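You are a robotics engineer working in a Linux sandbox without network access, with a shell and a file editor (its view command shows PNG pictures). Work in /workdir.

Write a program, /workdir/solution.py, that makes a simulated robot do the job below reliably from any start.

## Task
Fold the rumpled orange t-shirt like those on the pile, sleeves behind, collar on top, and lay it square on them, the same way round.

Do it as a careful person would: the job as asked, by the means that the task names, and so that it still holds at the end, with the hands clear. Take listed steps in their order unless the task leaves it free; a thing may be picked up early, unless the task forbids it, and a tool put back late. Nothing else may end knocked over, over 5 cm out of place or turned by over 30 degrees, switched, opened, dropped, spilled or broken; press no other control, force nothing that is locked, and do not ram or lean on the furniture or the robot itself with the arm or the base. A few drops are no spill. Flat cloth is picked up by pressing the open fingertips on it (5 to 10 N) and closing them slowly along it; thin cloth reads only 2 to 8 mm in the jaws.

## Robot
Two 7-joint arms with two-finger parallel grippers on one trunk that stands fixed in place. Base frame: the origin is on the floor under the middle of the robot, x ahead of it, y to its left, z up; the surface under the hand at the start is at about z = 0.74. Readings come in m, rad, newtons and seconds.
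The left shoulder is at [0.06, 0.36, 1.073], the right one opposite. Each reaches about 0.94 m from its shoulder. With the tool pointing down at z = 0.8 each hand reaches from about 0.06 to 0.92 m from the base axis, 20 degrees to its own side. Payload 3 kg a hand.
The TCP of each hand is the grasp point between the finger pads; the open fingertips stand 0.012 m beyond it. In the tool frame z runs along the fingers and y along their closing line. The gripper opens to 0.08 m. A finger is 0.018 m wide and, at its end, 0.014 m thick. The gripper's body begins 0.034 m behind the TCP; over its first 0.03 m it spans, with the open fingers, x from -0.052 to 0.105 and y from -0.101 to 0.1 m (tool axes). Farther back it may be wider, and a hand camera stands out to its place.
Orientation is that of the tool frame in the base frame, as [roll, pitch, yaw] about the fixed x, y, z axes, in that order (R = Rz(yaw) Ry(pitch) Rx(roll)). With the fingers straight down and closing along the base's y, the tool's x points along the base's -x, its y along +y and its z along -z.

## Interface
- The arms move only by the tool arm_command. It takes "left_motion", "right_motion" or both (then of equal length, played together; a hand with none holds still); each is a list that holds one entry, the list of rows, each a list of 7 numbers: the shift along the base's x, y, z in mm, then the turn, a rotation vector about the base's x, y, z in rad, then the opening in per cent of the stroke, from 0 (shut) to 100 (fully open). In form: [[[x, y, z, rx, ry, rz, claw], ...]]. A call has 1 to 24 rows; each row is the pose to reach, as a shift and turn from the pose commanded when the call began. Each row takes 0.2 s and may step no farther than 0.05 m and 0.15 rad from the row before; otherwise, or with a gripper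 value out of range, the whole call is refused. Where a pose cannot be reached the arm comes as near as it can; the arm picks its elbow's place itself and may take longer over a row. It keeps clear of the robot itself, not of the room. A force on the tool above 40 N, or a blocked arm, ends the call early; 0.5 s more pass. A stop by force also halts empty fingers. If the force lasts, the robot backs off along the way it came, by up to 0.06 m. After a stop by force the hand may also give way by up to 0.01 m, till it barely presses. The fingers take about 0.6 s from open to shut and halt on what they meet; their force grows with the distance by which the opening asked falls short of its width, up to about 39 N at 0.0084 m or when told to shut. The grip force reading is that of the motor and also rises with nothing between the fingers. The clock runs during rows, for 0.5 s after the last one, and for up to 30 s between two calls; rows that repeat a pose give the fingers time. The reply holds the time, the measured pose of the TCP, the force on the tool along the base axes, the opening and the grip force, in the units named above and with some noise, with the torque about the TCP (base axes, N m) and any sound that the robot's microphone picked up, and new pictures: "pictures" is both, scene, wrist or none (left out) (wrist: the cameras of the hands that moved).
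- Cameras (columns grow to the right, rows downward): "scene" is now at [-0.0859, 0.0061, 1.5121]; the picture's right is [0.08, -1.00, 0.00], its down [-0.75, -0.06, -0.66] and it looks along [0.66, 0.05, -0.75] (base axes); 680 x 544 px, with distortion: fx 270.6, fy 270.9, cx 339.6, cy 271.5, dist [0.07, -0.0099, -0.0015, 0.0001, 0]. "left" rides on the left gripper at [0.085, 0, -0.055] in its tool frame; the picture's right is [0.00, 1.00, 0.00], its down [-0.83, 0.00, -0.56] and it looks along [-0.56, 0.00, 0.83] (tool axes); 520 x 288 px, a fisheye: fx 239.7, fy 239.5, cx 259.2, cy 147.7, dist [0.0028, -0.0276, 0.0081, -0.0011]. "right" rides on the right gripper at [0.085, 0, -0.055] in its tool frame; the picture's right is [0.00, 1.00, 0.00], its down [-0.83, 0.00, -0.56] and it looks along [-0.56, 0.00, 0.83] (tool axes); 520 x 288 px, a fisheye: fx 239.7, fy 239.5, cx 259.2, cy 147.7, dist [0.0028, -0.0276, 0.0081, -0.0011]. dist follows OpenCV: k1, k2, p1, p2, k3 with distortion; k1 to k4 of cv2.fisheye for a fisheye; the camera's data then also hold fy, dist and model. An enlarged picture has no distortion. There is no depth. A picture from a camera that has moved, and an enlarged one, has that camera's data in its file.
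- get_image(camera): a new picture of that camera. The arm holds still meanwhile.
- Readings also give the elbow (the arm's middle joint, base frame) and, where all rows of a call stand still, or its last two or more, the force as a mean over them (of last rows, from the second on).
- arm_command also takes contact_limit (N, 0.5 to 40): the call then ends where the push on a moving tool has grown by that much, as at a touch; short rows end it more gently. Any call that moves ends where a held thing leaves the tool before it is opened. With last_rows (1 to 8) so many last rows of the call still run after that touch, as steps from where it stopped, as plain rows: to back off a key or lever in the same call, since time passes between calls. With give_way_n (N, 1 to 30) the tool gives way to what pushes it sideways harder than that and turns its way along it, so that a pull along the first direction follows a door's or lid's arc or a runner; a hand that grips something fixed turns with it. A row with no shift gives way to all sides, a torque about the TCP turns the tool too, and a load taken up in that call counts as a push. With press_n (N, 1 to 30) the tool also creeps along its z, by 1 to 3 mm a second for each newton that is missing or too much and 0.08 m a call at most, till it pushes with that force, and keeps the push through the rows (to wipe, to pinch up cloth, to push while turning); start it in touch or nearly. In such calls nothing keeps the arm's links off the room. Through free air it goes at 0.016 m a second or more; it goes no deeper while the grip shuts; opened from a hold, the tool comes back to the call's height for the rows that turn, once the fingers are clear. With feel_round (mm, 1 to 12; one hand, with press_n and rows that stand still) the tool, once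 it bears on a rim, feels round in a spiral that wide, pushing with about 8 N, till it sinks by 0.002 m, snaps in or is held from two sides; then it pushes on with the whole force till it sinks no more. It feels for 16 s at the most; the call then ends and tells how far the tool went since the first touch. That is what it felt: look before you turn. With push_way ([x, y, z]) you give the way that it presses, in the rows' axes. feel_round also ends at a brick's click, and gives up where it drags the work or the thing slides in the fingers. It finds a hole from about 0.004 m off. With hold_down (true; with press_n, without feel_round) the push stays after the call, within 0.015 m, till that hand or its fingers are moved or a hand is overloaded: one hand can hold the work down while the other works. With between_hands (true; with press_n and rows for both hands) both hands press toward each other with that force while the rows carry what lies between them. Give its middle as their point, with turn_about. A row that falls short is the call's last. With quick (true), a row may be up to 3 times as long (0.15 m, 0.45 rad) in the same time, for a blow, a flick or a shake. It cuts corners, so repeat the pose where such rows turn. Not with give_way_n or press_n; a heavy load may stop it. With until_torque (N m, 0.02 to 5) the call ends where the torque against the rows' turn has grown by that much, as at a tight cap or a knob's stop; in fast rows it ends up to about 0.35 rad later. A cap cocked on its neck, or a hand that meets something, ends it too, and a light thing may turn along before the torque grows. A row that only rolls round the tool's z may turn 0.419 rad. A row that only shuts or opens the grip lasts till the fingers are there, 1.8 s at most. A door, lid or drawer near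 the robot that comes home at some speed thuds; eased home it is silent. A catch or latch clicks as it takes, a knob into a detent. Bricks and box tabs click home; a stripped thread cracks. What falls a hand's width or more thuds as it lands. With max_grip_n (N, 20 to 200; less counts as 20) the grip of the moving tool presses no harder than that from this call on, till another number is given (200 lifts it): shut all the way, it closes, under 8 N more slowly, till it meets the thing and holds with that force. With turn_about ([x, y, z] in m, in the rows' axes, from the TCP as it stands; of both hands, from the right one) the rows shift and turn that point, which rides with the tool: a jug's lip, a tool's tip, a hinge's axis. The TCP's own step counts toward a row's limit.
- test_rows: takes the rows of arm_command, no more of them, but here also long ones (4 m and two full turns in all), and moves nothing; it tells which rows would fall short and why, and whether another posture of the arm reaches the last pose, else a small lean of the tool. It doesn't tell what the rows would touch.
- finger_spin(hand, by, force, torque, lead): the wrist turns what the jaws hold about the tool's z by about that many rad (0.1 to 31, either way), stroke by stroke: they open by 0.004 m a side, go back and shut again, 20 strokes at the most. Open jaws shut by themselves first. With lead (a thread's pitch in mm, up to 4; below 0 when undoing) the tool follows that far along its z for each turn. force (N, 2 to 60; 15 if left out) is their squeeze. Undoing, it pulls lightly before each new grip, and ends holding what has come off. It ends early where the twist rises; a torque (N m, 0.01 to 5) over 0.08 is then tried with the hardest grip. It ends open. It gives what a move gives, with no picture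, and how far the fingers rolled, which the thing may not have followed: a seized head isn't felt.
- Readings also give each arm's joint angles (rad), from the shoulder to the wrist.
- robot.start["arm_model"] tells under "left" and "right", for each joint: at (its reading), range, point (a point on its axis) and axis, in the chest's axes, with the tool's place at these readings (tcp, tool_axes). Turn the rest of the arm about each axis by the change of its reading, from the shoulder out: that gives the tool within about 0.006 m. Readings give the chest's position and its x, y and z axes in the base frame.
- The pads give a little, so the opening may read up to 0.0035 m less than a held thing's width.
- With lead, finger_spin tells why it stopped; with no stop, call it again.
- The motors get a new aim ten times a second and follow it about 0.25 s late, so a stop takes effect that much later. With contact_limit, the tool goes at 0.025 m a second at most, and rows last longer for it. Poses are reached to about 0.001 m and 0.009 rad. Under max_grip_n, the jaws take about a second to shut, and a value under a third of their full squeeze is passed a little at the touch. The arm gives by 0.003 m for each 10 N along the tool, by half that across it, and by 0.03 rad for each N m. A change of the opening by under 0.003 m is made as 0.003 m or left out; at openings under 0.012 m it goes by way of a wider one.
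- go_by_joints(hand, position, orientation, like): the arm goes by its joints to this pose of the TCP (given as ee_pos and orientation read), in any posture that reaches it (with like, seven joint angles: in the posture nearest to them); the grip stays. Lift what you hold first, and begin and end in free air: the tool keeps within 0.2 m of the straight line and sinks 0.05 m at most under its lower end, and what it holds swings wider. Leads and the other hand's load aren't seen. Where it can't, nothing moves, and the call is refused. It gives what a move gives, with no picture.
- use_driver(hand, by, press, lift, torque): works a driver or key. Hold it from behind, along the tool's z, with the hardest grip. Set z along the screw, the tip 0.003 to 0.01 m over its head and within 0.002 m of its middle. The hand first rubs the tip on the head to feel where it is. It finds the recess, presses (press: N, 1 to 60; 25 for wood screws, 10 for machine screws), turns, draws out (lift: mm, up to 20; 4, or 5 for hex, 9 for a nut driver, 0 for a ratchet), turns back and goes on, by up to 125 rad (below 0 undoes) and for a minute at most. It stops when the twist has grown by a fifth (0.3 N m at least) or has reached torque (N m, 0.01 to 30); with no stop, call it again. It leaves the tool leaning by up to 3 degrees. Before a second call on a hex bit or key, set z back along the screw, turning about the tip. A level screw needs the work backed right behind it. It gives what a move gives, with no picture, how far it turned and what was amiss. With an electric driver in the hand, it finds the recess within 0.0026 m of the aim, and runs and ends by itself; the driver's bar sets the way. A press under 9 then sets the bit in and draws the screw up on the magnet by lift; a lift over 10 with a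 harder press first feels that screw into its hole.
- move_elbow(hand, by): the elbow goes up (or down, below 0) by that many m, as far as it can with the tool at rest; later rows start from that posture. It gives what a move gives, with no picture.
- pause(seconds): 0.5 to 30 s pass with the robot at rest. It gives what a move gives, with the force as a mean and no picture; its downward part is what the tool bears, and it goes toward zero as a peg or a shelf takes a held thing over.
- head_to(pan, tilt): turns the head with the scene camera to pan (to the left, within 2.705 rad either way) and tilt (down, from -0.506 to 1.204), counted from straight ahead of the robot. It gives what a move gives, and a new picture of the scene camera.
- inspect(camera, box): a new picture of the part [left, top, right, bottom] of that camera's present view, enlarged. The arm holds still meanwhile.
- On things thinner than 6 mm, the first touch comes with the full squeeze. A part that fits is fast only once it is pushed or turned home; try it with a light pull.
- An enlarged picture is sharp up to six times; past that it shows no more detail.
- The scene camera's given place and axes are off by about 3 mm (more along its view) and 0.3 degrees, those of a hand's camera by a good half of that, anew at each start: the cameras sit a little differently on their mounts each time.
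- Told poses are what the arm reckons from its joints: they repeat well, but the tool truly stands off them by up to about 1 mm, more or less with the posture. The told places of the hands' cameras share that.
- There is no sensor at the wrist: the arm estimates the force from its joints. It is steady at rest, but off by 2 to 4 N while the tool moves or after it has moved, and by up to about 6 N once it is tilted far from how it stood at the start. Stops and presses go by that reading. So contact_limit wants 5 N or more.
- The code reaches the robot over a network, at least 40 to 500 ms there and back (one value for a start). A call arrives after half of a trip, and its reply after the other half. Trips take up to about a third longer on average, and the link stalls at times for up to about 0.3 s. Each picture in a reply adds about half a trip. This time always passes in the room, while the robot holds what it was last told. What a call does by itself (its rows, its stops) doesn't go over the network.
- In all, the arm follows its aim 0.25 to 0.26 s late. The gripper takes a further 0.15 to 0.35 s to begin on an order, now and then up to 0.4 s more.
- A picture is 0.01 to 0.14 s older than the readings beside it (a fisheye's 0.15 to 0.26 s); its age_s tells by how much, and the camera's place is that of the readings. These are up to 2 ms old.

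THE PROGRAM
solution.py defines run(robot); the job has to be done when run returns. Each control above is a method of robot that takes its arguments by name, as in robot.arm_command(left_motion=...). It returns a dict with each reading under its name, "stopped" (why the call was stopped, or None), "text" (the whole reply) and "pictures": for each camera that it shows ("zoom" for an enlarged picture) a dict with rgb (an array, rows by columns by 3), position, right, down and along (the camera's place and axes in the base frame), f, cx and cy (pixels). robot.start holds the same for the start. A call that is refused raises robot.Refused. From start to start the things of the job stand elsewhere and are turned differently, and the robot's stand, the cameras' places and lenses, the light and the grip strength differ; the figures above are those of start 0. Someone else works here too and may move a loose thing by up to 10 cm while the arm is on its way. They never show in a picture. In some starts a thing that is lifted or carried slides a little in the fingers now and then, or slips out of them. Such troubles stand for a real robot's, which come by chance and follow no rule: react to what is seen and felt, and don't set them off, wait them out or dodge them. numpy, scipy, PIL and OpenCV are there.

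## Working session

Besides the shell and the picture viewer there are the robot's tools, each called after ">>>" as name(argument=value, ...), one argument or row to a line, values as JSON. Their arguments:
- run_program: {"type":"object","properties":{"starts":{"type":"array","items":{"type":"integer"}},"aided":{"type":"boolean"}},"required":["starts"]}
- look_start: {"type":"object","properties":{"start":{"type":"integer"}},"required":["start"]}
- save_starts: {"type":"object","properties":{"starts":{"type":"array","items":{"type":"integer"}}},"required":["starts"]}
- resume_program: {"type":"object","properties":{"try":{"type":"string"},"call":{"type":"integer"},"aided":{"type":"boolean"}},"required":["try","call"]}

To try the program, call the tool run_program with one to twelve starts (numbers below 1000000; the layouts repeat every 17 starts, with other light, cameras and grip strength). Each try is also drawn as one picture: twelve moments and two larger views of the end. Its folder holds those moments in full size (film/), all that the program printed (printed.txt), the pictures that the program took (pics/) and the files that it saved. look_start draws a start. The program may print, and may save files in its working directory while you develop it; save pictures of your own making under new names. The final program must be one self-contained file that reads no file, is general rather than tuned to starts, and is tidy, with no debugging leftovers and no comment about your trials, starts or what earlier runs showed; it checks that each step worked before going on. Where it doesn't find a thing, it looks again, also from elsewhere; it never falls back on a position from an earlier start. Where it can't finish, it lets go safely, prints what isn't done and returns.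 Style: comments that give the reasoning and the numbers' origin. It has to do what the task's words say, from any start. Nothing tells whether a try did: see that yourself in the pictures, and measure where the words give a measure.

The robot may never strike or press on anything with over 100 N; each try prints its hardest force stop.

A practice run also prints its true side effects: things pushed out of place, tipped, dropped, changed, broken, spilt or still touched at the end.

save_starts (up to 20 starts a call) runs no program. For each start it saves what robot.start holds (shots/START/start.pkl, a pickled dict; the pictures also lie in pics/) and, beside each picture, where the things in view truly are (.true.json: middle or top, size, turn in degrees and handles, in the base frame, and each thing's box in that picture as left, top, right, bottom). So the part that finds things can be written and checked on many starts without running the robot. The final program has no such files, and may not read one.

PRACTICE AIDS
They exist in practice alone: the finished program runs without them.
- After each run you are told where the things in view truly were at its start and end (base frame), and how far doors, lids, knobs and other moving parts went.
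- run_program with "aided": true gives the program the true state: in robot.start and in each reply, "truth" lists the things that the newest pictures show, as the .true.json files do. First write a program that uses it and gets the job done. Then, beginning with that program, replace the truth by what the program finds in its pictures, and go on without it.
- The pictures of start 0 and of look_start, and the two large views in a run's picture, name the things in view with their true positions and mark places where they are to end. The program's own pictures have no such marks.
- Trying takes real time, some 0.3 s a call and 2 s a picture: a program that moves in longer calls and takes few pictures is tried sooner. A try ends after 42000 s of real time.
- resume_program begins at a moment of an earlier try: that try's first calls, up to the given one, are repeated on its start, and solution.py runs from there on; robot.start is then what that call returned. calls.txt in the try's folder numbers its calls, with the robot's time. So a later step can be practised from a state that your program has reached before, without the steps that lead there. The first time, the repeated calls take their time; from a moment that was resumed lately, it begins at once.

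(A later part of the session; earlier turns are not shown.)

View /workdir/pics/b.png

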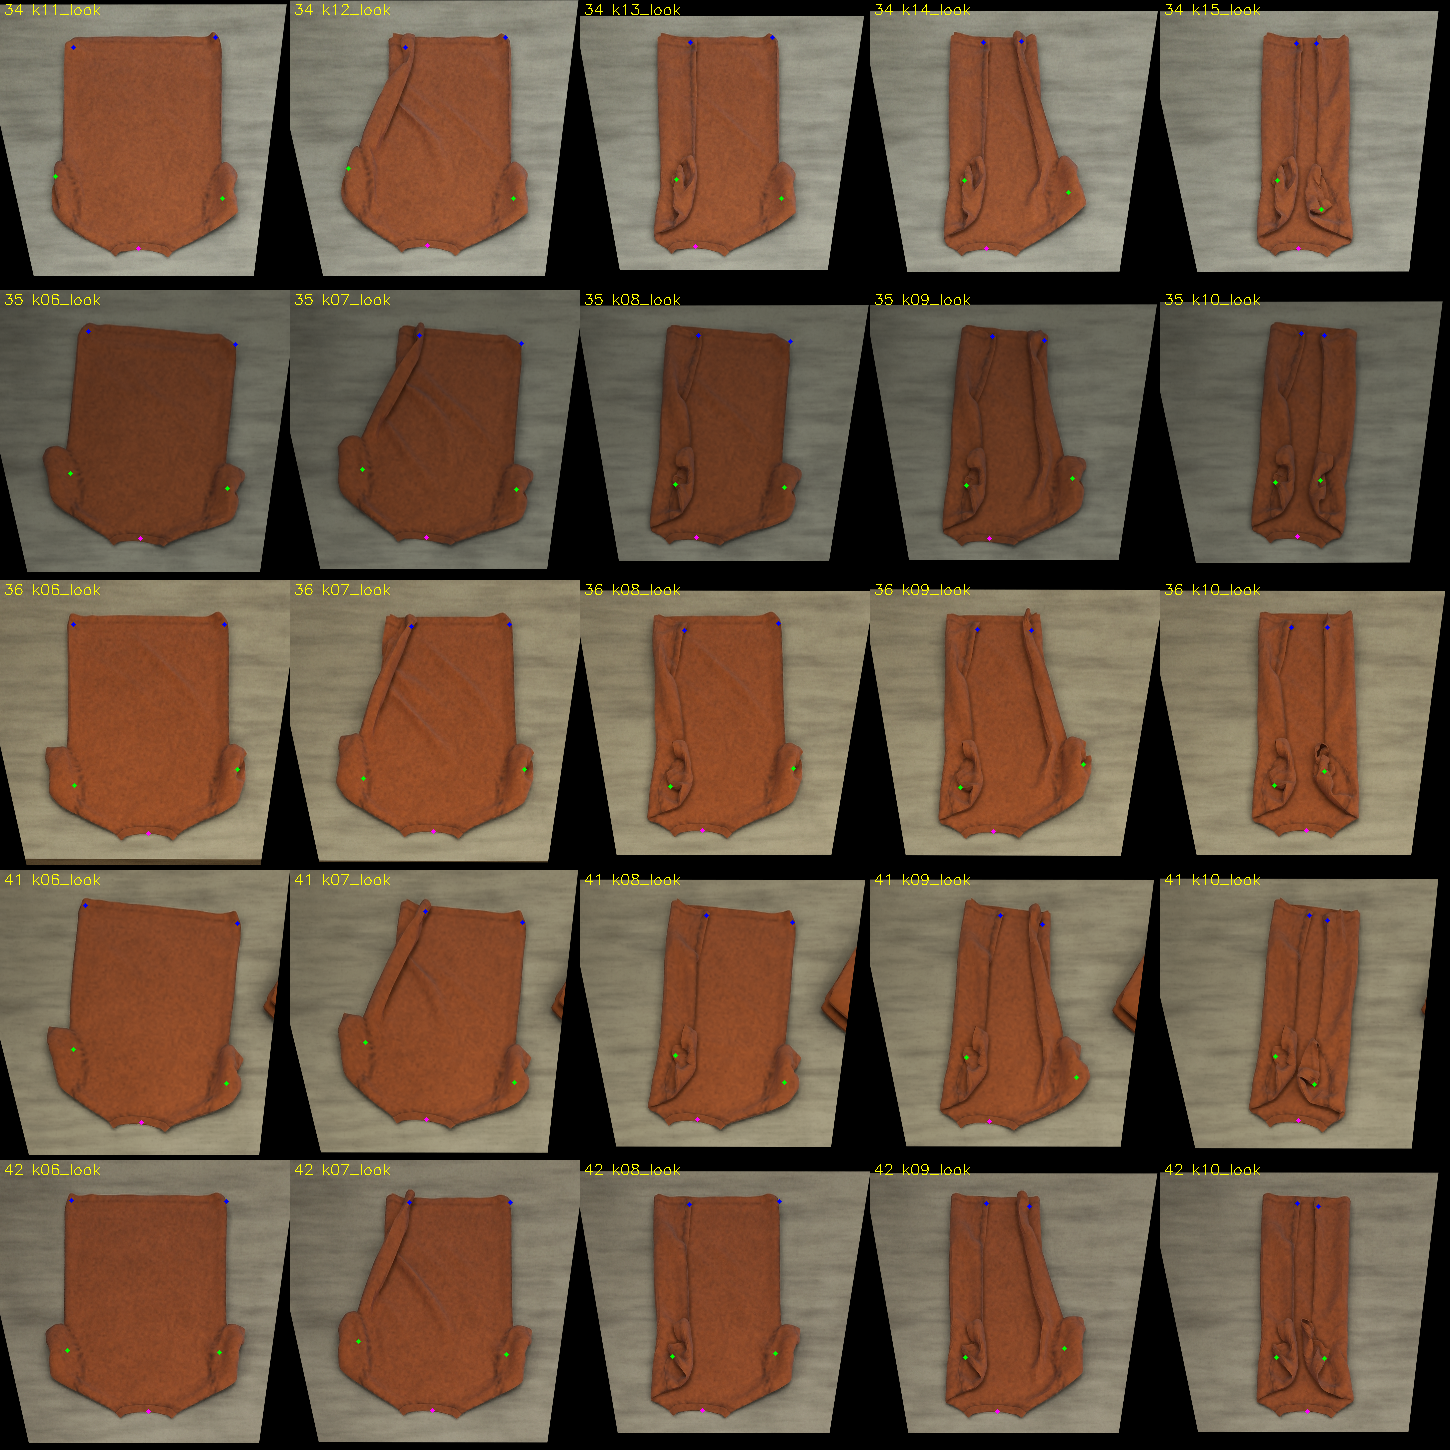

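View /workdir/pics/a.png

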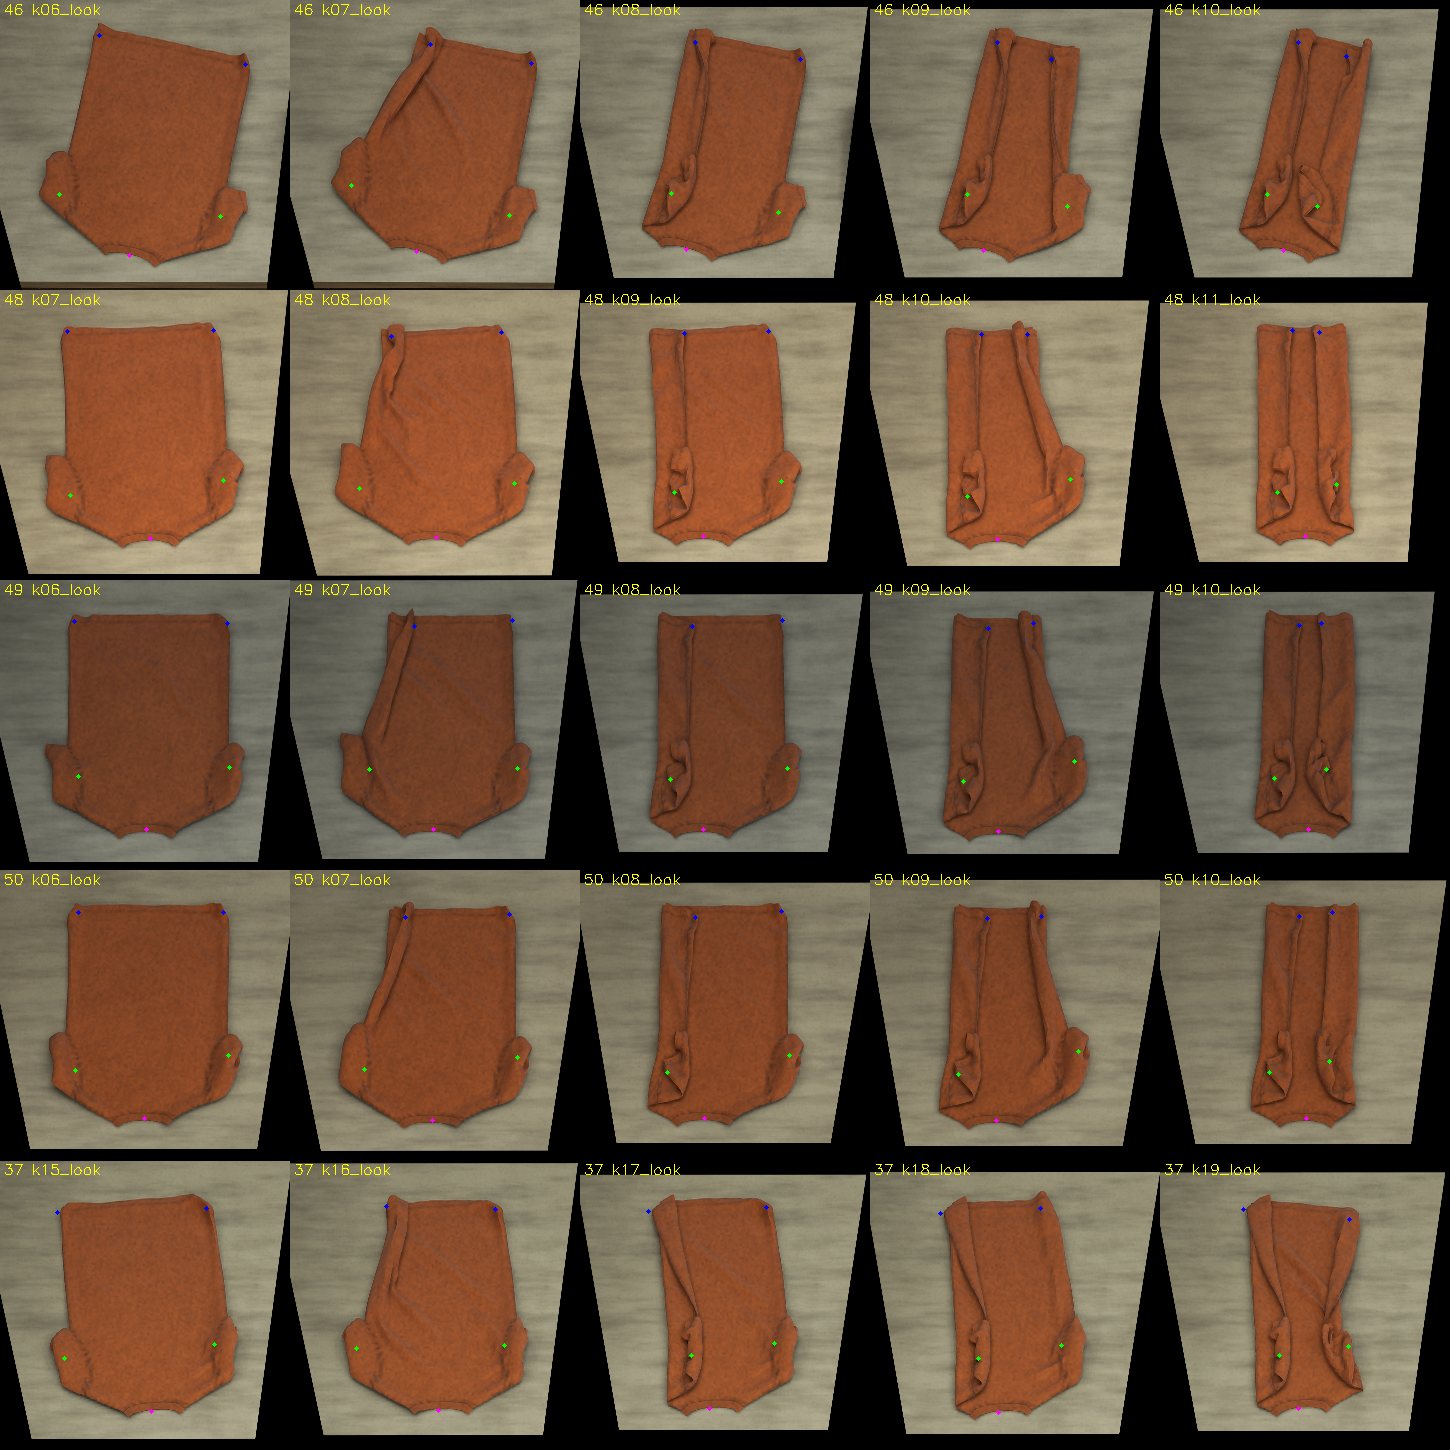

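```bash
cd /workdir; for s in 34 35 36 37 38 40 41 42 46 48 49 50; do echo $s $(grep "^\[" runs/030_start$s/full.txt | tail -1 | cut -c1-20) $(stat -c %y runs/030_start$s/calls.txt | cut -c12-19) $(wc -l < runs/030_start$s/calls.txt); done; nproc; ls old old/v24; grep -v "^      T" runs/030_start41/full.txt | cut -c1-330 | sed -n '/HOLD hem/,$p' | head -120
```

```text
34 [6325s t=417.1] 16 r 00:00:00 166
35 [2984s t=210.1] 5 ro 00:00:00 107
36 [3019s t=228.8] 9 ro 00:00:00 118
37 [6950s t=405.8] 11 r 00:00:00 199
38 [48s t=22.5] 10 rows 00:00:00 9
40 [8225s t=544.3] 10 r 00:00:00 237
41 [3075s t=232.3] 8 ro 00:00:00 114
42 [3418s t=250.3] 12 r 00:00:00 113
46 [3243s t=226.8] 12 r 00:00:00 116
48 [4366s t=292.5] 9 ro 00:00:00 126
49 [3931s t=254.7] 10 r 00:00:00 118
50 [3346s t=254.3] 9 ro 00:00:00 113
2
HOLD hem -0.29 
[947s t=79.4] 14 rows   | l [0.6694, 0.1958, 0.7612] err=1 yaw=-0.67 lean=0.00 F=[-1.7, 0.0, 0.4] gap=0.036 g=0.1 q=[0.1, 0.7, 0.1, 1.9, -0.2, 0.5, -0.3] | r [0.7237, -0.0938, 0.7605] err=0 yaw=1.05 lean=0.00 F=[-0.6, 1.1, -2.7] gap=0.0356 g=0.0 q=[0.6, 1.0, -0.3, 1.4, 0.3, 0.8, -0.8]
[974s t=81.0] 4 rows {'press_n': 8, 'push_way': [0, 0, -1]}  | l [0.6699, 0.1958, 0.7548] err=6 yaw=-0.66 lean=0.01 F=[-1.9, 0.8, 7.7] gap=0.036 g=0.2 q=[0.1, 0.8, 0.1, 1.9, -0.2, 0.5, -0.3] | r [0.7251, -0.0934, 0.7545] err=6 yaw=1.05 lean=0.01 F=[-0.2, 2.1, 8.6] gap=0.0358 g=0.4 q=[0.6, 1.0, -0.3, 1.4, 0.3, 0.8, -0.8]
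   thickness {'left': 2.2, 'right': 1.9} {'left': 0.03, 'right': 0.01}
[1018s t=83.4] 8 rows   | l [0.6648, 0.189, 0.755] err=1 yaw=-0.66 lean=0.01 F=[0.6, 0.4, 5.8] gap=0.0024 g=23.3 q=[0.1, 0.7, 0.1, 1.9, -0.2, 0.5, -0.3] | r [0.7181, -0.0893, 0.7547] err=1 yaw=1.05 lean=0.01 F=[2.0, 1.9, 9.5] gap=0.0025 g=26.0 q=[0.6, 1.0, -0.3, 1.5, 0.3, 0.7, -0.8]
[1045s t=84.8] 3 rows   | l [0.6631, 0.1888, 0.8713] err=4 yaw=-0.66 lean=0.00 F=[-0.9, -1.3, -0.6] gap=0.0024 g=23.1 q=[0.1, 0.5, 0.2, 1.9, -0.1, 0.7, -0.3] | r [0.7161, -0.0895, 0.8694] err=6 yaw=1.05 lean=0.00 F=[-0.4, 1.3, 0.1] gap=0.0025 g=25.5 q=[0.6, 0.8, -0.3, 1.5, 0.2, 0.9, -0.8]
[1285s t=90.5] 24 rows   | l [0.6455, 0.2137, 0.8747] err=2 yaw=-0.95 lean=0.08 F=[-0.6, -1.1, -0.5] gap=0.0024 g=23.4 q=[0.1, 0.5, 0.2, 1.9, -0.1, 0.8, -0.7] | r [0.6171, -0.0692, 0.8754] err=1 yaw=0.76 lean=0.08 F=[-2.1, 2.0, -1.9] gap=0.0025 g=25.5 q=[0.8, 0.6, -0.4, 1.8, 0.3, 0.9, -0.5]
[1334s t=92.8] 4 rows   | l [0.7742, 0.1997, 0.7651] err=1 yaw=-0.95 lean=0.00 F=[-1.7, -1.1, 0.4] gap=0.0024 g=23.1 q=[0.1, 1.0, 0.1, 1.4, -0.1, 0.8, -0.7] | r [0.7458, -0.0809, 0.7641] err=1 yaw=0.76 lean=0.00 F=[1.1, 2.1, 2.4] gap=0.0025 g=25.5 q=[0.6, 1.1, -0.3, 1.3, 0.4, 0.9, -0.6]
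[1364s t=98.3] 20 rows   | l [0.5504, 0.3801, 1.1005] err=0 yaw=-0.50 lean=0.00 F=[-0.2, -0.2, -0.1] gap=0.0354 g=0.0 q=[-0.1, -0.2, 0.0, 2.2, 0.0, 1.1, -0.5] | r [0.5497, -0.3799, 1.1012] err=1 yaw=0.50 lean=0.00 F=[0.1, 3.4, 0.4] gap=0.0355 g=0.1 q=[0.6, -0.2, -0.6, 2.2, -0.2, 1.1, -0.4]
   keep 6 look [([0.615, -0.278], -123.0, 0), ([0.614, -0.27], -126.0, 0)]
   flat 1.7 1.0 [0.004 0.45  0.025]
FLAT 98.3
[1376s t=102.6] 13 rows   | l [0.7499, 0.2072, 0.7605] err=1 yaw=-0.10 lean=0.00 F=[0.5, -0.6, 1.0] gap=0.0354 g=0.0 q=[0.1, 0.9, 0.1, 1.5, -0.1, 0.7, 0.2]
[1391s t=104.1] 4 rows {'press_n': 8, 'push_way': [0, 0, -1]}  | l [0.7507, 0.2071, 0.7548] err=6 yaw=-0.10 lean=0.00 F=[-1.6, 0.6, 7.6] gap=0.0353 g=0.0 q=[0.1, 0.9, 0.1, 1.5, -0.1, 0.7, 0.2]
   thickness {'left': 2.2} {'left': 0.06}
[1424s t=106.4] 8 rows   | l [0.7503, 0.1981, 0.7551] err=1 yaw=-0.10 lean=0.01 F=[0.3, 1.7, 8.0] gap=0.0034 g=32.8 q=[0.2, 0.9, 0.1, 1.5, -0.1, 0.7, 0.2]
[1461s t=108.5] 7 rows   | l [0.7389, 0.1062, 0.7615] err=4 yaw=-0.10 lean=0.00 F=[0.0, 1.1, 0.6] gap=0.0034 g=32.8 q=[0.3, 1.0, 0.1, 1.4, -0.1, 0.8, 0.3]
[1499s t=113.3] 20 rows   | l [0.5491, 0.3813, 1.0997] err=2 yaw=-0.50 lean=0.00 F=[2.3, -1.7, -0.2] gap=0.0354 g=0.1 q=[-0.0, -0.2, 0.0, 2.2, -0.0, 1.1, -0.5]
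   keep 7 look [([0.615, -0.278], -123.0, 0), ([0.614, -0.27], -126.0, 0)]
[1516s t=117.0] 11 rows   | l [0.5162, 0.2613, 0.7599] err=1 yaw=-0.10 lean=0.00 F=[0.2, -1.0, 1.1] gap=0.0354 g=0.0 q=[0.1, 0.5, 0.1, 2.5, -0.1, 0.2, 0.2]
[1547s t=118.5] 4 rows {'press_n': 8, 'push_way': [0, 0, -1]}  | l [0.5172, 0.2613, 0.7564] err=4 yaw=-0.10 lean=0.01 F=[-1.9, 0.4, 7.6] gap=0.0352 g=0.1 q=[0.1, 0.5, 0.1, 2.5, -0.1, 0.2, 0.2]
   thickness {'left': 3.8} {'left': 0.06}
[1598s t=120.8] 8 rows   | l [0.5165, 0.2519, 0.7569] err=1 yaw=-0.10 lean=0.01 F=[-1.4, 2.5, 6.4] gap=0.004 g=20.2 q=[0.1, 0.5, 0.1, 2.5, -0.1, 0.2, 0.2]
[1646s t=122.9] 7 rows   | l [0.478, 0.1089, 0.7622] err=3 yaw=-0.10 lean=0.00 F=[-0.1, 0.8, 2.3] gap=0.004 g=19.8 q=[0.4, 0.5, 0.1, 2.4, -0.2, 0.3, 0.6]
[1716s t=127.8] 19 rows   | l [0.55, 0.3808, 1.1004] err=1 yaw=-0.50 lean=0.00 F=[-0.5, -0.5, -1.0] gap=0.035 g=0.1 q=[0.1, -0.2, -0.1, 2.2, -0.0, 1.1, -0.5]
   keep 8 look [([0.615, -0.278], -123.0, 0), ([0.614, -0.27], -126.0, 0)]
[1730s t=132.0] 14 rows   | r [0.7218, -0.0781, 0.7596] err=0 yaw=-0.10 lean=0.00 F=[0.5, 2.6, -0.7] gap=0.0355 g=0.0 q=[0.7, 1.0, -0.3, 1.4, 0.4, 0.8, 0.3]
[1746s t=133.5] 4 rows {'press_n': 8, 'push_way': [0, 0, -1]}  | r [0.7232, -0.0771, 0.7543] err=6 yaw=-0.10 lean=0.00 F=[-1.8, 3.7, 7.8] gap=0.0355 g=0.1 q=[0.7, 1.0, -0.3, 1.4, 0.4, 0.8, 0.3]
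   thickness {'right': 1.7} {'right': 0.08}
[1784s t=135.8] 8 rows   | r [0.7248, -0.0688, 0.7544] err=1 yaw=-0.10 lean=0.01 F=[-0.8, -1.4, 13.2] gap=0.0032 g=33.1 q=[0.7, 1.0, -0.3, 1.4, 0.4, 0.8, 0.3]
[1834s t=138.0] 7 rows   | r [0.7293, 0.0139, 0.7601] err=5 yaw=-0.10 lean=0.00 F=[-1.0, 2.6, 1.4] gap=0.0032 g=33.3 q=[0.7, 1.2, -0.3, 1.1, 0.4, 1.0, 0.5]
[1912s t=143.6] 22 rows   | r [0.5491, -0.3808, 1.0992] err=2 yaw=0.50 lean=0.00 F=[-0.1, 1.2, -0.6] gap=0.0372 g=0.0 q=[0.6, -0.2, -0.6, 2.2, -0.2, 1.1, -0.4]
   keep 9 look [([0.615, -0.278], -123.0, 0), ([0.614, -0.27], -126.0, 0)]
[1936s t=147.8] 14 rows   | r [0.4838, -0.069, 0.7597] err=1 yaw=-0.10 lean=0.00 F=[1.0, 2.3, -0.1] gap=0.0372 g=0.0 q=[0.8, 0.5, -0.2, 2.3, 0.3, 0.3, 0.5]
[1966s t=149.3] 4 rows {'press_n': 8, 'push_way': [0, 0, -1]}  | r [0.4843, -0.0683, 0.7545] err=5 yaw=-0.10 lean=0.00 F=[-3.4, 2.4, 8.0] gap=0.037 g=0.1 q=[0.8, 0.5, -0.1, 2.3, 0.3, 0.3, 0.5]
   thickness {'right': 1.9} {'right': 0.08}
[2038s t=151.7] 8 rows   | r [0.4855, -0.0595, 0.7546] err=0 yaw=-0.10 lean=0.01 F=[-1.2, 0.9, 9.6] gap=0.0042 g=32.6 q=[0.8, 0.6, -0.2, 2.3, 0.3, 0.3, 0.5]
[2105s t=153.8] 7 rows   | r [0.4734, 0.0589, 0.7609] err=4 yaw=-0.10 lean=0.00 F=[0.2, 2.7, -0.2] gap=0.0042 g=33.1 q=[1.0, 0.7, -0.2, 2.0, 0.2, 0.5, 0.8]
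[2187s t=159.4] 22 rows   | r [0.5496, -0.38, 1.1008] err=0 yaw=0.50 lean=0.00 F=[1.0, 3.4, -0.5] gap=0.0372 g=0.1 q=[0.6, -0.2, -0.6, 2.2, -0.2, 1.1, -0.4]
   keep 10 look [([0.615, -0.278], -123.0, 0), ([0.614, -0.27], -126.0, 0)]
strip [[92, 94, 94, 92, 92, 92, 95, 98], [82, 85, 86, 84, 86, 87, 89, 89]]
[2195s t=162.6] 5 rows   | r [0.6862, -0.2966, 1.0714] err=1 yaw=0.50 lean=0.42 F=[0.5, 1.9, -2.3] gap=0.08 g=0.0 q=[0.6, 0.6, -0.6, 1.3, 0.1, 1.7, -0.5]
[2199s t=164.4] 4 rows   | r [0.6373, -0.2071, 1.0723] err=1 yaw=0.50 lean=0.42 F=[-0.8, 1.6, -0.4] gap=0.08 g=0.1 q=[0.7, 0.5, -0.6, 1.4, 0.1, 1.7, -0.3]
   keep 11 folded [([0.615, -0.278], -123.0, 0), ([0.614, -0.27], -126.0, 0)]
folded [ 0.613 -0.278] -31.8 [0.177 0.214] top 0.778 print [ 0.003 -0.056] fill 0.966 juts [0.001 0.002 0.008 0.001] [([0.615, -0.278], -123.0, 0), ([0.614, -0.27], -126.0, 0)]
loading 0.12 4.5 0.117 far 0.81
[2208s t=168.3] 13 rows   | r [0.5691, -0.4061, 0.7561] err=1 yaw=1.02 lean=0.15 F=[-0.2, 3.0, -1.6] gap=0.08 g=0.0 q=[0.3, 0.6, -0.3, 2.3, 0.9, 0.4, -1.8]
[2219s t=172.3] 16 rows   | r [0.6738, -0.2963, 0.8773] err=1 yaw=1.56 lean=0.15 F=[1.0, 1.7, -1.5] gap=0.08 g=0.2 q=[0.4, 0.5, -0.4, 2.0, 0.5, 0.8, -1.8]
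[2223s t=174.6] 7 rows   | r [0.6981, -0.1105, 1.0736] err=1 yaw=1.55 lean=0.42 F=[0.2, 1.6, 1.0] gap=0.08 g=0.1 q=[0.8, 0.6, -0.5, 1.2, -0.1, 1.5, -1.2]
[2228s t=176.4] 4 rows   | r [0.5977, -0.1087, 1.0725] err=1 yaw=1.55 lean=0.42 F=[1.6, -0.5, -0.9] gap=0.08 g=0.1 q=[1.1, 0.3, -0.6, 1.7, -0.2, 1.4, -1.0]
   keep 12 folded [([0.643, -0.169], -88.0, 0), ([0.642, -0.168], -90.0, 0)]
folded [ 0.642 -0.17 ] 3.2 [0.179 0.216] top 0.775 print [ 0.003 -0.056] fill 0.959 juts [0.001 0.002 0.008 0.001] [([0.643, -0.169], -88.0, 0), ([0.642, -0.168], -90.0, 0)]
[2234s t=179.2] 7 rows   | r [0.6433, -0.1703, 0.8118] err=1 yaw=1.56 lean=0.00 F=[-0.6, 2.1, -0.9] gap=0.0358 g=0.0 q=[0.7, 0.6, -0.4, 1.9, 0.4, 0.6, -1.5]
[2242s t=181.8] 10 rows {'press_n': 8, 'push_way': [0, 0, -1]}  | r [0.6434, -0.1698, 0.7882] err=24 yaw=1.55 lean=0.01 F=[-2.2, 0.8, 7.5] gap=0.0354 g=0.0 q=[0.7, 0.7, -0.4, 1.9, 0.4, 0.6, -1.5]
felt 0.7762 7.5
[2249s t=184.8] 11 rows   | r [0.5485, -0.38, 1.0979] err=3 yaw=0.50 lean=0.00 F=[-0.1, 3.2, 0.2] gap=0.0358 g=0.0 q=[0.7, -0.3, -0.7, 2.2, -0.2, 1.1, -0.4]
[2268s t=188.7] 16 rows   | l [0.3816, 0.1762, 0.7642] err=1 yaw=-1.67 lean=0.00 F=[0.0, -0.5, 1.6] gap=0.035 g=0.1 q=[0.5, 0.3, 0.0, 2.8, -0.1, 0.1, -1.1] | r [0.3678, 0.0285, 0.7632] err=1 yaw=1.47 lean=0.00 F=[-0.9, 2.6, 1.1] gap=0.0358 g=0.1 q=[1.1, 0.5, -0.2, 2.4, 0.2, 0.3, -0.7]
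[2309s t=190.4] 4 rows {'press_n': 8, 'push_way': [0, 0, -1]}  | l [0.3813, 0.176, 0.7588] err=5 yaw=-1.67 lean=0.00 F=[-0.2, -1.1, 1.9] gap=0.035 g=0.1 q=[0.5, 0.3, 0.0, 2.8, -0.1, 0.0, -1.1] | r [0.3686, 0.0287, 0.7565] err=7 yaw=1.48 lean=0.01 F=[-0.7, 0.5, 5.5] gap=0.0358 g=0.1 q=[1.1, 0.5, -0.1, 2.4, 0.2, 0.3, -0.7]
[2346s t=192.0] 4 rows {'press_n': 8, 'push_way': [0, 0, -1]}  | l [0.3814, 0.1756, 0.7567] err=2 yaw=-1.67 lean=0.01 F=[-1.6, -0.2, 4.3] gap=0.0349 g=0.2 q=[0.5, 0.3, -0.0, 2.8, -0.1, 0.0, -1.1] | r [0.3685, 0.029, 0.7563] err=0 yaw=1.48 lean=0.01 F=[0.0, 2.0, 7.1] gap=0.0359 g=0.4 q=[1.1, 0.5, -0.2, 2.4, 0.2, 0.3, -0.7]
   thickness {'left': 4.1, 'right': 3.7} {'left': 0.1, 'right': 0.08}
[2408s t=194.3] 8 rows   | l [0.3902, 0.1747, 0.757] err=0 yaw=-1.67 lean=0.01 F=[-2.3, 0.4, 7.6] gap=0.0034 g=8.0 q=[0.5, 0.3, 0.0, 2.7, -0.1, 0.1, -1.1] | r [0.3771, 0.0288, 0.7568] err=1 yaw=1.48 lean=0.02 F=[0.0, 2.1, 10.4] gap=0.0072 g=4.8 q=[1.1, 0.5, -0.1, 2.3, 0.2, 0.3, -0.8]
[2429s t=195.2] 1 rows   | l [0.3902, 0.1747, 0.757] err=0 yaw=-1.67 lean=0.00 F=[-2.4, 0.6, 7.5] gap=0.0034 g=8.6 q=[0.5, 0.3, 0.0, 2.7, -0.1, 0.1, -1.1] | r [0.3771, 0.0288, 0.7568] err=0 yaw=1.47 lean=0.00 F=[-0.1, 2.3, 10.1] gap=0.0072 g=5.1 q=[1.1, 0.5, -0.1, 2.3, 0.2, 0.3, -0.8]
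lift 0.074 -0.074 -0.001 [0.0034, 0.0072]
[2507s t=198.6] 13 rows   | l [0.626, 0.1601, 1.2028] err=2 yaw=-1.67 lean=0.28 F=[-0.5, -0.8, 0.0] gap=0.0022 g=4.1 q=[0.2, 0.1, 0.0, 1.6, 0.3, 1.4, -1.5] | r [0.6083, -0.0045, 1.2021] err=3 yaw=1.47 lean=0.28 F=[1.3, 3.4, 0.3] gap=0.0032 g=33.2 q=[0.8, 0.2, -0.4, 1.5, 0.3, 1.3, -1.1]
[2540s t=200.1] 4 rows   | l [0.6257, 0.1601, 1.2025] err=0 yaw=-1.67 lean=0.28 F=[0.3, -0.2, 0.0] gap=0.0022 g=4.0 q=[0.2, 0.1, 0.0, 1.6, 0.3, 1.4, -1.5] | r [0.609, -0.0044, 1.201] err=1 yaw=1.48 lean=0.28 F=[0.8, 3.9, 0.8] gap=0.0032 g=33.1 q=[0.8, 0.2, -0.4, 1.5, 0.3, 1.3, -1.1]
   keep 13 look [([0.643, -0.169], -88.0, 0), ([0.642, -0.168], -90.0, 0)]
lower end 0.002 width 0.154 z 0.026
[2578s t=201.7] 1 rows   | l [0.6258, 0.1603, 1.204] err=1 yaw=-1.67 lean=0.28 F=[0.3, -0.5, -1.8] gap=0.0022 g=3.9 q=[0.2, 0.1, 0.0, 1.7, 0.3, 1.4, -1.5] | r [0.6092, -0.0037, 1.205] err=1 yaw=1.47 lean=0.28 F=[0.3, 4.9, -0.7] gap=0.0032 g=33.7 q=[0.8, 0.2, -0.4, 1.5, 0.3, 1.3, -1.1]
[2613s t=203.2] 4 rows   | l [0.6258, 0.1602, 1.2042] err=0 yaw=-1.66 lean=0.29 F=[0.2, -0.4, -1.3] gap=0.0022 g=4.2 q=[0.2, 0.1, 0.0, 1.7, 0.3, 1.4, -1.5] | r [0.6091, -0.0037, 1.2052] err=0 yaw=1.47 lean=0.29 F=[0.2, 4.7, -0.7] gap=0.0032 g=32.5 q=[0.8, 0.2, -0.4, 1.5, 0.3, 1.3, -1.1]
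   keep 14 look [([0.643, -0.169], -88.0, 0), ([0.642, -0.168], -90.0, 0)]
lower end -0.001 width 0.154 z 0.031
   keep 15 raw [([0.643, -0.169], -88.0, 0), ([0.642, -0.168], -90.0, 0)]
[2700s t=206.8] 9 rows   | l [0.722, -0.0836, 1.205] err=1 yaw=-1.51 lean=0.50 F=[0.8, 0.2, -0.8] gap=0.0022 g=4.0 q=[0.5, 0.6, 0.1, 1.0, 0.2, 1.1, -1.0] | r [0.7321, -0.2471, 1.2061] err=1 yaw=1.63 lean=0.28 F=[-1.5, 3.1, -0.3] gap=0.0032 g=33.2 q=[0.4, 0.5, -0.4, 1.1, 0.5, 1.6, -1.6]
REL hang [(0.045, 0.127, -0.001), (0.001, 0.115, 0.027), (-0.08, 0.106, 0.325), (0.101, 0.07, 0.272), (-0.009, 0.081, 0.415)] top 1.212 [([0.643, -0.169], -88.0, 0)]
[2771s t=209.7] 11 rows   | l [0.5203, -0.0946, 1.0086] err=1 yaw=-1.51 lean=0.38 F=[0.7, -0.6, 1.2] gap=0.0022 g=3.7 q=[0.5, 0.4, 0.2, 1.8, 0.4, 1.0, -1.0] | r [0.5288, -0.2585, 1.0094] err=1 yaw=1.63 lean=0.38 F=[-1.0, 5.9, -1.4] gap=0.0032 g=33.0 q=[0.5, 0.0, -0.4, 2.2, 0.3, 1.2, -1.7]
REL drawn [(0.047, 0.1, 0.014), (-0.027, 0.079, 0.024), (-0.081, -0.1, 0.126), (0.108, -0.138, 0.073), (-0.013, -0.127, 0.219)] top 1.016 [([0.643, -0.169], -88.0, 0), ([0.642, -0.168], -90.0, 0)]
[2866s t=212.4] 10 rows   | l [0.704, -0.0848, 0.8115] err=1 yaw=-1.51 lean=0.38 F=[-0.1, -0.1, 2.2] gap=0.0025 g=4.8 q=[0.4, 1.1, 0.1, 1.1, 0.3, 1.0, -1.2] | r [0.7141, -0.248, 0.812] err=2 yaw=1.63 lean=0.38 F=[1.0, 2.8, -0.8] gap=0.0033 g=32.9 q=[0.4, 0.9, -0.3, 1.5, 0.6, 1.2, -1.9]
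REL landed [(0.045, 0.093, 0.015), (-0.03, 0.078, 0.016), (-0.078, 0.023, 0.01), (0.112, -0.046, -0.011), (-0.009, 0.059, 0.025)] top 0.822 [([0.643, -0.169], -88.0, 0), ([0.642, -0.168], -90.0, 0)]
[2955s t=217.3] 21 rows   | l [0.5489, 0.3802, 1.0982] err=3 yaw=-0.50 lean=0.00 F=[-0.1, -0.7, -0.5] gap=0.0355 g=0.2 q=[0.2, -0.2, -0.2, 2.2, -0.0, 1.1, -0.5] | r [0.5498, -0.3797, 1.0977] err=3 yaw=0.50 lean=0.00 F=[1.4, 1.9, -1.9] gap=0.0343 g=0.1 q=[0.6, -0.2, -0.6, 2.2, -0.2, 1.1, -0.4]
REL end [(0.041, 0.095, 0.015), (-0.03, 0.079, 0.017), (-0.079, 0.021, 0.013), (0.109, -0.046, -0.013), (-0.008, 0.089, 0.017)] top 0.824 [([0.643, -0.169], -88.0, 0), ([0.642, -0.168], -90.0, 0)]
   keep 16 endraw [([0.643, -0.169], -88.0, 0), ([0.642, -0.168], -90.0, 0)]
[2964s t=220.8] 12 rows   | r [0.6962, -0.1192, 1.0907] err=1 yaw=1.50 lean=0.42 F=[0.4, 2.5, 0.8] gap=0.08 g=0.1 q=[0.8, 0.6, -0.4, 1.2, -0.1, 1.6, -1.1]
[2968s t=222.6] 4 rows   | r [0.5966, -0.1118, 1.09] err=0 yaw=1.50 lean=0.42 F=[1.3, 1.4, 0.2] gap=0.08 g=0.1 q=[0.9, 0.3, -0.4, 1.7, -0.2, 1.4, -0.9]
   keep 17 folded [([0.643, -0.169], -88.0, 0), ([0.642, -0.168], -90.0, 0)]
folded [ 0.638 -0.167] 0.2 [0.195 0.213] top 0.805 print [-0.012 -0.065] fill 0.924 juts [0.015 0.003 0.013 0.024] [([0.643, -0.169], -88.0, 0), ([0.642, -0.168], -90.0, 0)]
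laid low [-0.097 -0.111] high [0.103 0.1  ] off [-0.008 -0.013] top 0.03
[2975s t=225.9] 10 rows   | r [0.6697, -0.0361, 0.7579] err=0 yaw=1.63 lean=0.45 F=[2.0, 0.7, -2.1] gap=0.08 g=0.0 q=[0.8, 1.0, -0.3, 1.3, -0.1, 1.1, -0.9]
[3065s t=229.8] 16 rows   | r [0.713, -0.1845, 0.8788] err=1 yaw=1.02 lean=0.45 F=[-0.3, 1.6, -1.1] gap=0.08 g=0.0 q=[0.6, 0.9, -0.4, 1.3, 0.0, 1.4, -0.7]
[3075s t=232.3] 8 rows   | l [0.5506, 0.3797, 1.1007] err=1 yaw=-0.50 lean=0.00 F=[-1.6, -0.2, -0.1] gap=0.0355 g=0.0 q=[0.2, -0.2, -0.2, 2.2, -0.1, 1.1, -0.5] | r [0.5496, -0.3804, 1.1003] err=1 yaw=0.50 lean=0.00 F=[0.5, 1.9, 0.6] gap=0.0359 g=0.1 q=[0.6, -0.2, -0.6, 2.2, -0.2, 1.1, -0.4]ls: cannot access 'old': No such file or directory
ls: cannot access 'old/v24': No such file or directory
```

```bash
cd /workdir; for s in 34 35 36 41 42 46 48 49 50 37; do echo $s $(head -1 runs/030_start$s/full.txt | cut -c1-150); grep -A1 "^lift" runs/030_start$s/full.txt | cut -c1-330; grep -B2 "^lift" runs/030_start$s/full.txt | grep -o "g=[0-9.]*" | tr '\n' ' '; echo; done; ls dev/old dev/old/v24; grep -n -A14 "def feel_table" dev/old/v24/c_hands.py
```

```text
34 0 {'attempts': 1, 'hem_v': 0.045, 'hem_line': 0.086, 'line': 0.091, 'drawn': 0.022, 'inset': 0.022, 'spread': 0.008, 'hem': 0.082, 'land': 0.066, 'ris
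lift 0.074 -0.066 -0.004 [0.0059, 0.0031]
[5844s t=366.5] 13 rows   | l [0.6135, 0.1328, 1.2025] err=3 yaw=-1.58 lean=0.28 F=[-0.4, -0.3, -2.4] gap=0.0022 g=37.3 q=[-0.3, 0.1, 0.6, 1.7, 0.2, 1.3, -1.3] | r [0.6113, -0.0249, 1.2008] err=4 yaw=1.56 lean=0.28 F=[-0.2, 1.4, -0.3] gap=0.0029 g=37.6 q=[0.2, 0.2, 0.3, 1.6, 0.2, 1.3, -1.1]
g=4.7 
35 16 {'attempts': 1, 'hem_v': 0.045, 'hem_line': 0.086, 'line': 0.091, 'drawn': 0.022, 'inset': 0.022, 'spread': 0.008, 'hem': 0.082, 'land': 0.066, 'ri
lift 0.074 -0.066 0.0 [0.0021, 0.0032]
[2512s t=181.4] 13 rows   | l [0.6037, 0.1222, 1.2023] err=3 yaw=-1.66 lean=0.28 F=[0.1, -0.6, -0.9] gap=0.0021 g=24.6 q=[0.3, 0.1, 0.1, 1.7, 0.3, 1.3, -1.4] | r [0.5898, -0.0353, 1.2022] err=3 yaw=1.48 lean=0.28 F=[-0.2, -1.1, 0.3] gap=0.003 g=7.5 q=[0.4, 0.1, 0.1, 1.7, 0.2, 1.2, -1.1]
g=25.0 g=8.7 
36 11 {'attempts': 1, 'hem_v': 0.045, 'hem_line': 0.091, 'line': 0.096, 'drawn': 0.022, 'inset': 0.022, 'spread': 0.016, 'hem': 0.082, 'land': 0.066, 'ri
lift 0.084 -0.067 -0.002 [0.0029, 0.0083]
[2468s t=192.9] 13 rows   | l [0.616, 0.1363, 1.2026] err=3 yaw=-1.58 lean=0.28 F=[-1.1, -0.7, -1.5] gap=0.0026 g=24.8 q=[0.2, 0.1, 0.1, 1.7, 0.3, 1.3, -1.3] | r [0.6144, -0.0498, 1.203] err=3 yaw=1.56 lean=0.28 F=[-1.1, 1.6, -1.6] gap=0.0047 g=23.3 q=[0.4, 0.2, -0.0, 1.6, 0.3, 1.3, -1.2]
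g=24.9 g=4.1 
41 9 {'attempts': 1, 'hem_v': 0.045, 'hem_line': 0.086, 'line': 0.091, 'drawn': 0.022, 'inset': 0.022, 'spread': 0.016, 'hem': 0.082, 'land': 0.066, 'ris
lift 0.074 -0.074 -0.001 [0.0034, 0.0072]
[2507s t=198.6] 13 rows   | l [0.626, 0.1601, 1.2028] err=2 yaw=-1.67 lean=0.28 F=[-0.5, -0.8, 0.0] gap=0.0022 g=4.1 q=[0.2, 0.1, 0.0, 1.6, 0.3, 1.4, -1.5] | r [0.6083, -0.0045, 1.2021] err=3 yaw=1.47 lean=0.28 F=[1.3, 3.4, 0.3] gap=0.0032 g=33.2 q=[0.8, 0.2, -0.4, 1.5, 0.3, 1.3, -1.1]
g=8.6 g=5.1 
42 16 {'attempts': 1, 'hem_v': 0.045, 'hem_line': 0.086, 'line': 0.091, 'drawn': 0.022, 'inset': 0.022, 'spread': 0.008, 'hem': 0.082, 'land': 0.066, 'ri
lift 0.074 -0.071 -0.005 [0.0019, 0.0021]
[2687s t=210.6] 13 rows   | l [0.6174, 0.1427, 1.2019] err=3 yaw=-1.58 lean=0.28 F=[-3.7, -2.1, -2.1] gap=0.0019 g=30.0 q=[0.2, 0.1, 0.1, 1.7, 0.3, 1.3, -1.3] | r [0.617, -0.0142, 1.201] err=4 yaw=1.57 lean=0.28 F=[0.2, 1.8, -0.8] gap=0.0021 g=29.9 q=[0.4, 0.2, 0.1, 1.5, 0.2, 1.3, -1.1]
g=30.1 g=29.9 
46 14 {'attempts': 1, 'hem_v': 0.045, 'hem_line': 0.091, 'line': 0.096, 'drawn': 0.022, 'inset': 0.022, 'spread': 0.008, 'hem': 0.082, 'land': 0.066, 'ri
lift 0.079 -0.069 -0.002 [0.0022, 0.0077]
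[2613s t=192.8] 13 rows   | l [0.6291, 0.1413, 1.2034] err=2 yaw=-1.78 lean=0.28 F=[1.5, -0.5, -0.8] gap=0.0022 g=33.0 q=[0.2, 0.1, 0.1, 1.6, 0.3, 1.4, -1.5] | r [0.5939, -0.0236, 1.2014] err=5 yaw=1.36 lean=0.28 F=[0.9, 1.1, -1.6] gap=0.0066 g=3.6 q=[0.5, 0.1, 0.0, 1.7, 0.2, 1.2, -0.9]
g=33.0 g=7.3 
48 3 {'attempts': 1, 'hem_v': 0.045, 'hem_line': 0.091, 'line': 0.096, 'drawn': 0.022, 'inset': 0.022, 'spread': 0.016, 'hem': 0.082, 'land': 0.066, 'ris
lift 0.075 -0.065 -0.038 [0.002, 0.002]
[3673s t=252.5] 13 rows   | l [0.6305, 0.1876, 1.2034] err=2 yaw=-1.57 lean=0.28 F=[0.8, -0.8, -0.5] gap=0.002 g=16.0 q=[0.2, 0.1, -0.0, 1.7, 0.3, 1.4, -1.4] | r [0.6292, 0.0203, 1.2025] err=3 yaw=1.57 lean=0.28 F=[-0.3, -0.5, -1.0] gap=0.002 g=11.5 q=[0.6, 0.3, -0.1, 1.3, 0.3, 1.4, -1.1]
g=16.8 g=11.6 
49 0 {'attempts': 1, 'hem_v': 0.045, 'hem_line': 0.086, 'line': 0.091, 'drawn': 0.022, 'inset': 0.022, 'spread': 0.008, 'hem': 0.082, 'land': 0.066, 'ris
lift 0.074 -0.075 -0.028 [0.005, 0.004]
[2980s t=217.1] 13 rows   | l [0.615, 0.1539, 1.2043] err=1 yaw=-1.62 lean=0.28 F=[0.2, 1.2, 0.7] gap=0.0022 g=34.2 q=[0.2, 0.0, 0.1, 1.7, 0.3, 1.3, -1.4] | r [0.6077, -0.0043, 1.2021] err=3 yaw=1.53 lean=0.28 F=[0.0, 0.9, -0.9] gap=0.003 g=6.8 q=[0.4, 0.2, 0.1, 1.5, 0.2, 1.3, -1.1]
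g=3.4 
50 6 {'attempts': 1, 'hem_v': 0.045, 'hem_line': 0.091, 'line': 0.096, 'drawn': 0.022, 'inset': 0.022, 'spread': 0.008, 'hem': 0.082, 'land': 0.066, 'ris
lift 0.082 -0.067 -0.043 [0.0032, 0.0025]
[2644s t=215.8] 13 rows   | l [0.6056, 0.1202, 1.2015] err=5 yaw=-1.64 lean=0.28 F=[-0.1, -0.1, -2.3] gap=0.0032 g=15.7 q=[0.7, 0.1, -0.4, 1.7, 0.3, 1.3, -1.4] | r [0.5931, -0.0528, 1.2024] err=4 yaw=1.50 lean=0.28 F=[-2.3, -0.9, 0.0] gap=0.0025 g=21.1 q=[0.2, 0.1, 0.3, 1.7, 0.2, 1.2, -1.1]
g=16.6 g=21.6 
37 14 {'attempts': 1, 'hem_v': 0.045, 'hem_line': 0.091, 'line': 0.096, 'drawn': 0.022, 'inset': 0.022, 'spread': 0.008, 'hem': 0.082, 'land': 0.066, 'ri
lift 0.084 -0.057 -0.008 [0.0057, 0.0026]
[6373s t=374.2] 13 rows   | l [0.6259, 0.1213, 1.2021] err=4 yaw=-1.50 lean=0.28 F=[0.1, -1.8, -0.4] gap=0.0021 g=32.8 q=[-0.0, 0.1, 0.4, 1.7, 0.2, 1.3, -1.2] | r [0.64, -0.0569, 1.2034] err=3 yaw=1.65 lean=0.28 F=[-2.0, -1.1, -0.8] gap=0.0026 g=8.1 q=[0.5, 0.2, -0.1, 1.4, 0.3, 1.4, -1.3]
g=6.0 g=8.3 
dev/old:
core.py
shape.py
v17
v24

dev/old/v24:
a_head.py
b_eyes.py
c_hands.py
d_job.py
92:    def feel_table(self, wide):
93-        """Touches a bare spot, as gently as cloth is pressed, to learn the table's height."""
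94-        bare = ndimage.distance_transform_edt(~wide.orange) * wide.cell > 0.14
95-        bare &= (self.table.room(wide.xy) > 0.16) & (stretch("left", wide.xy) > CRAMPED + 0.05)
96-        spots = wide.xy[bare]
97-        xy = spots[np.argmin(np.linalg.norm(spots - (0.55, 0.25), axis=1))]
98-        arms = self.arms
99-        arms.move({"left": arms.aim("left", self.above(xy, 0.15))}, {"left": arms.aim("left", self.above(xy, 0.025))})
100-        for _ in range(3):
101-            self.press(["left"], 8, 10)
102-            if arms.force("left") > 5:
103-                self.top = arms.pose["left"].pos[2] - TIP
104-                return self.park(["left"])
105-        raise GiveUp("the table isn't where it was told to be")
106-
```

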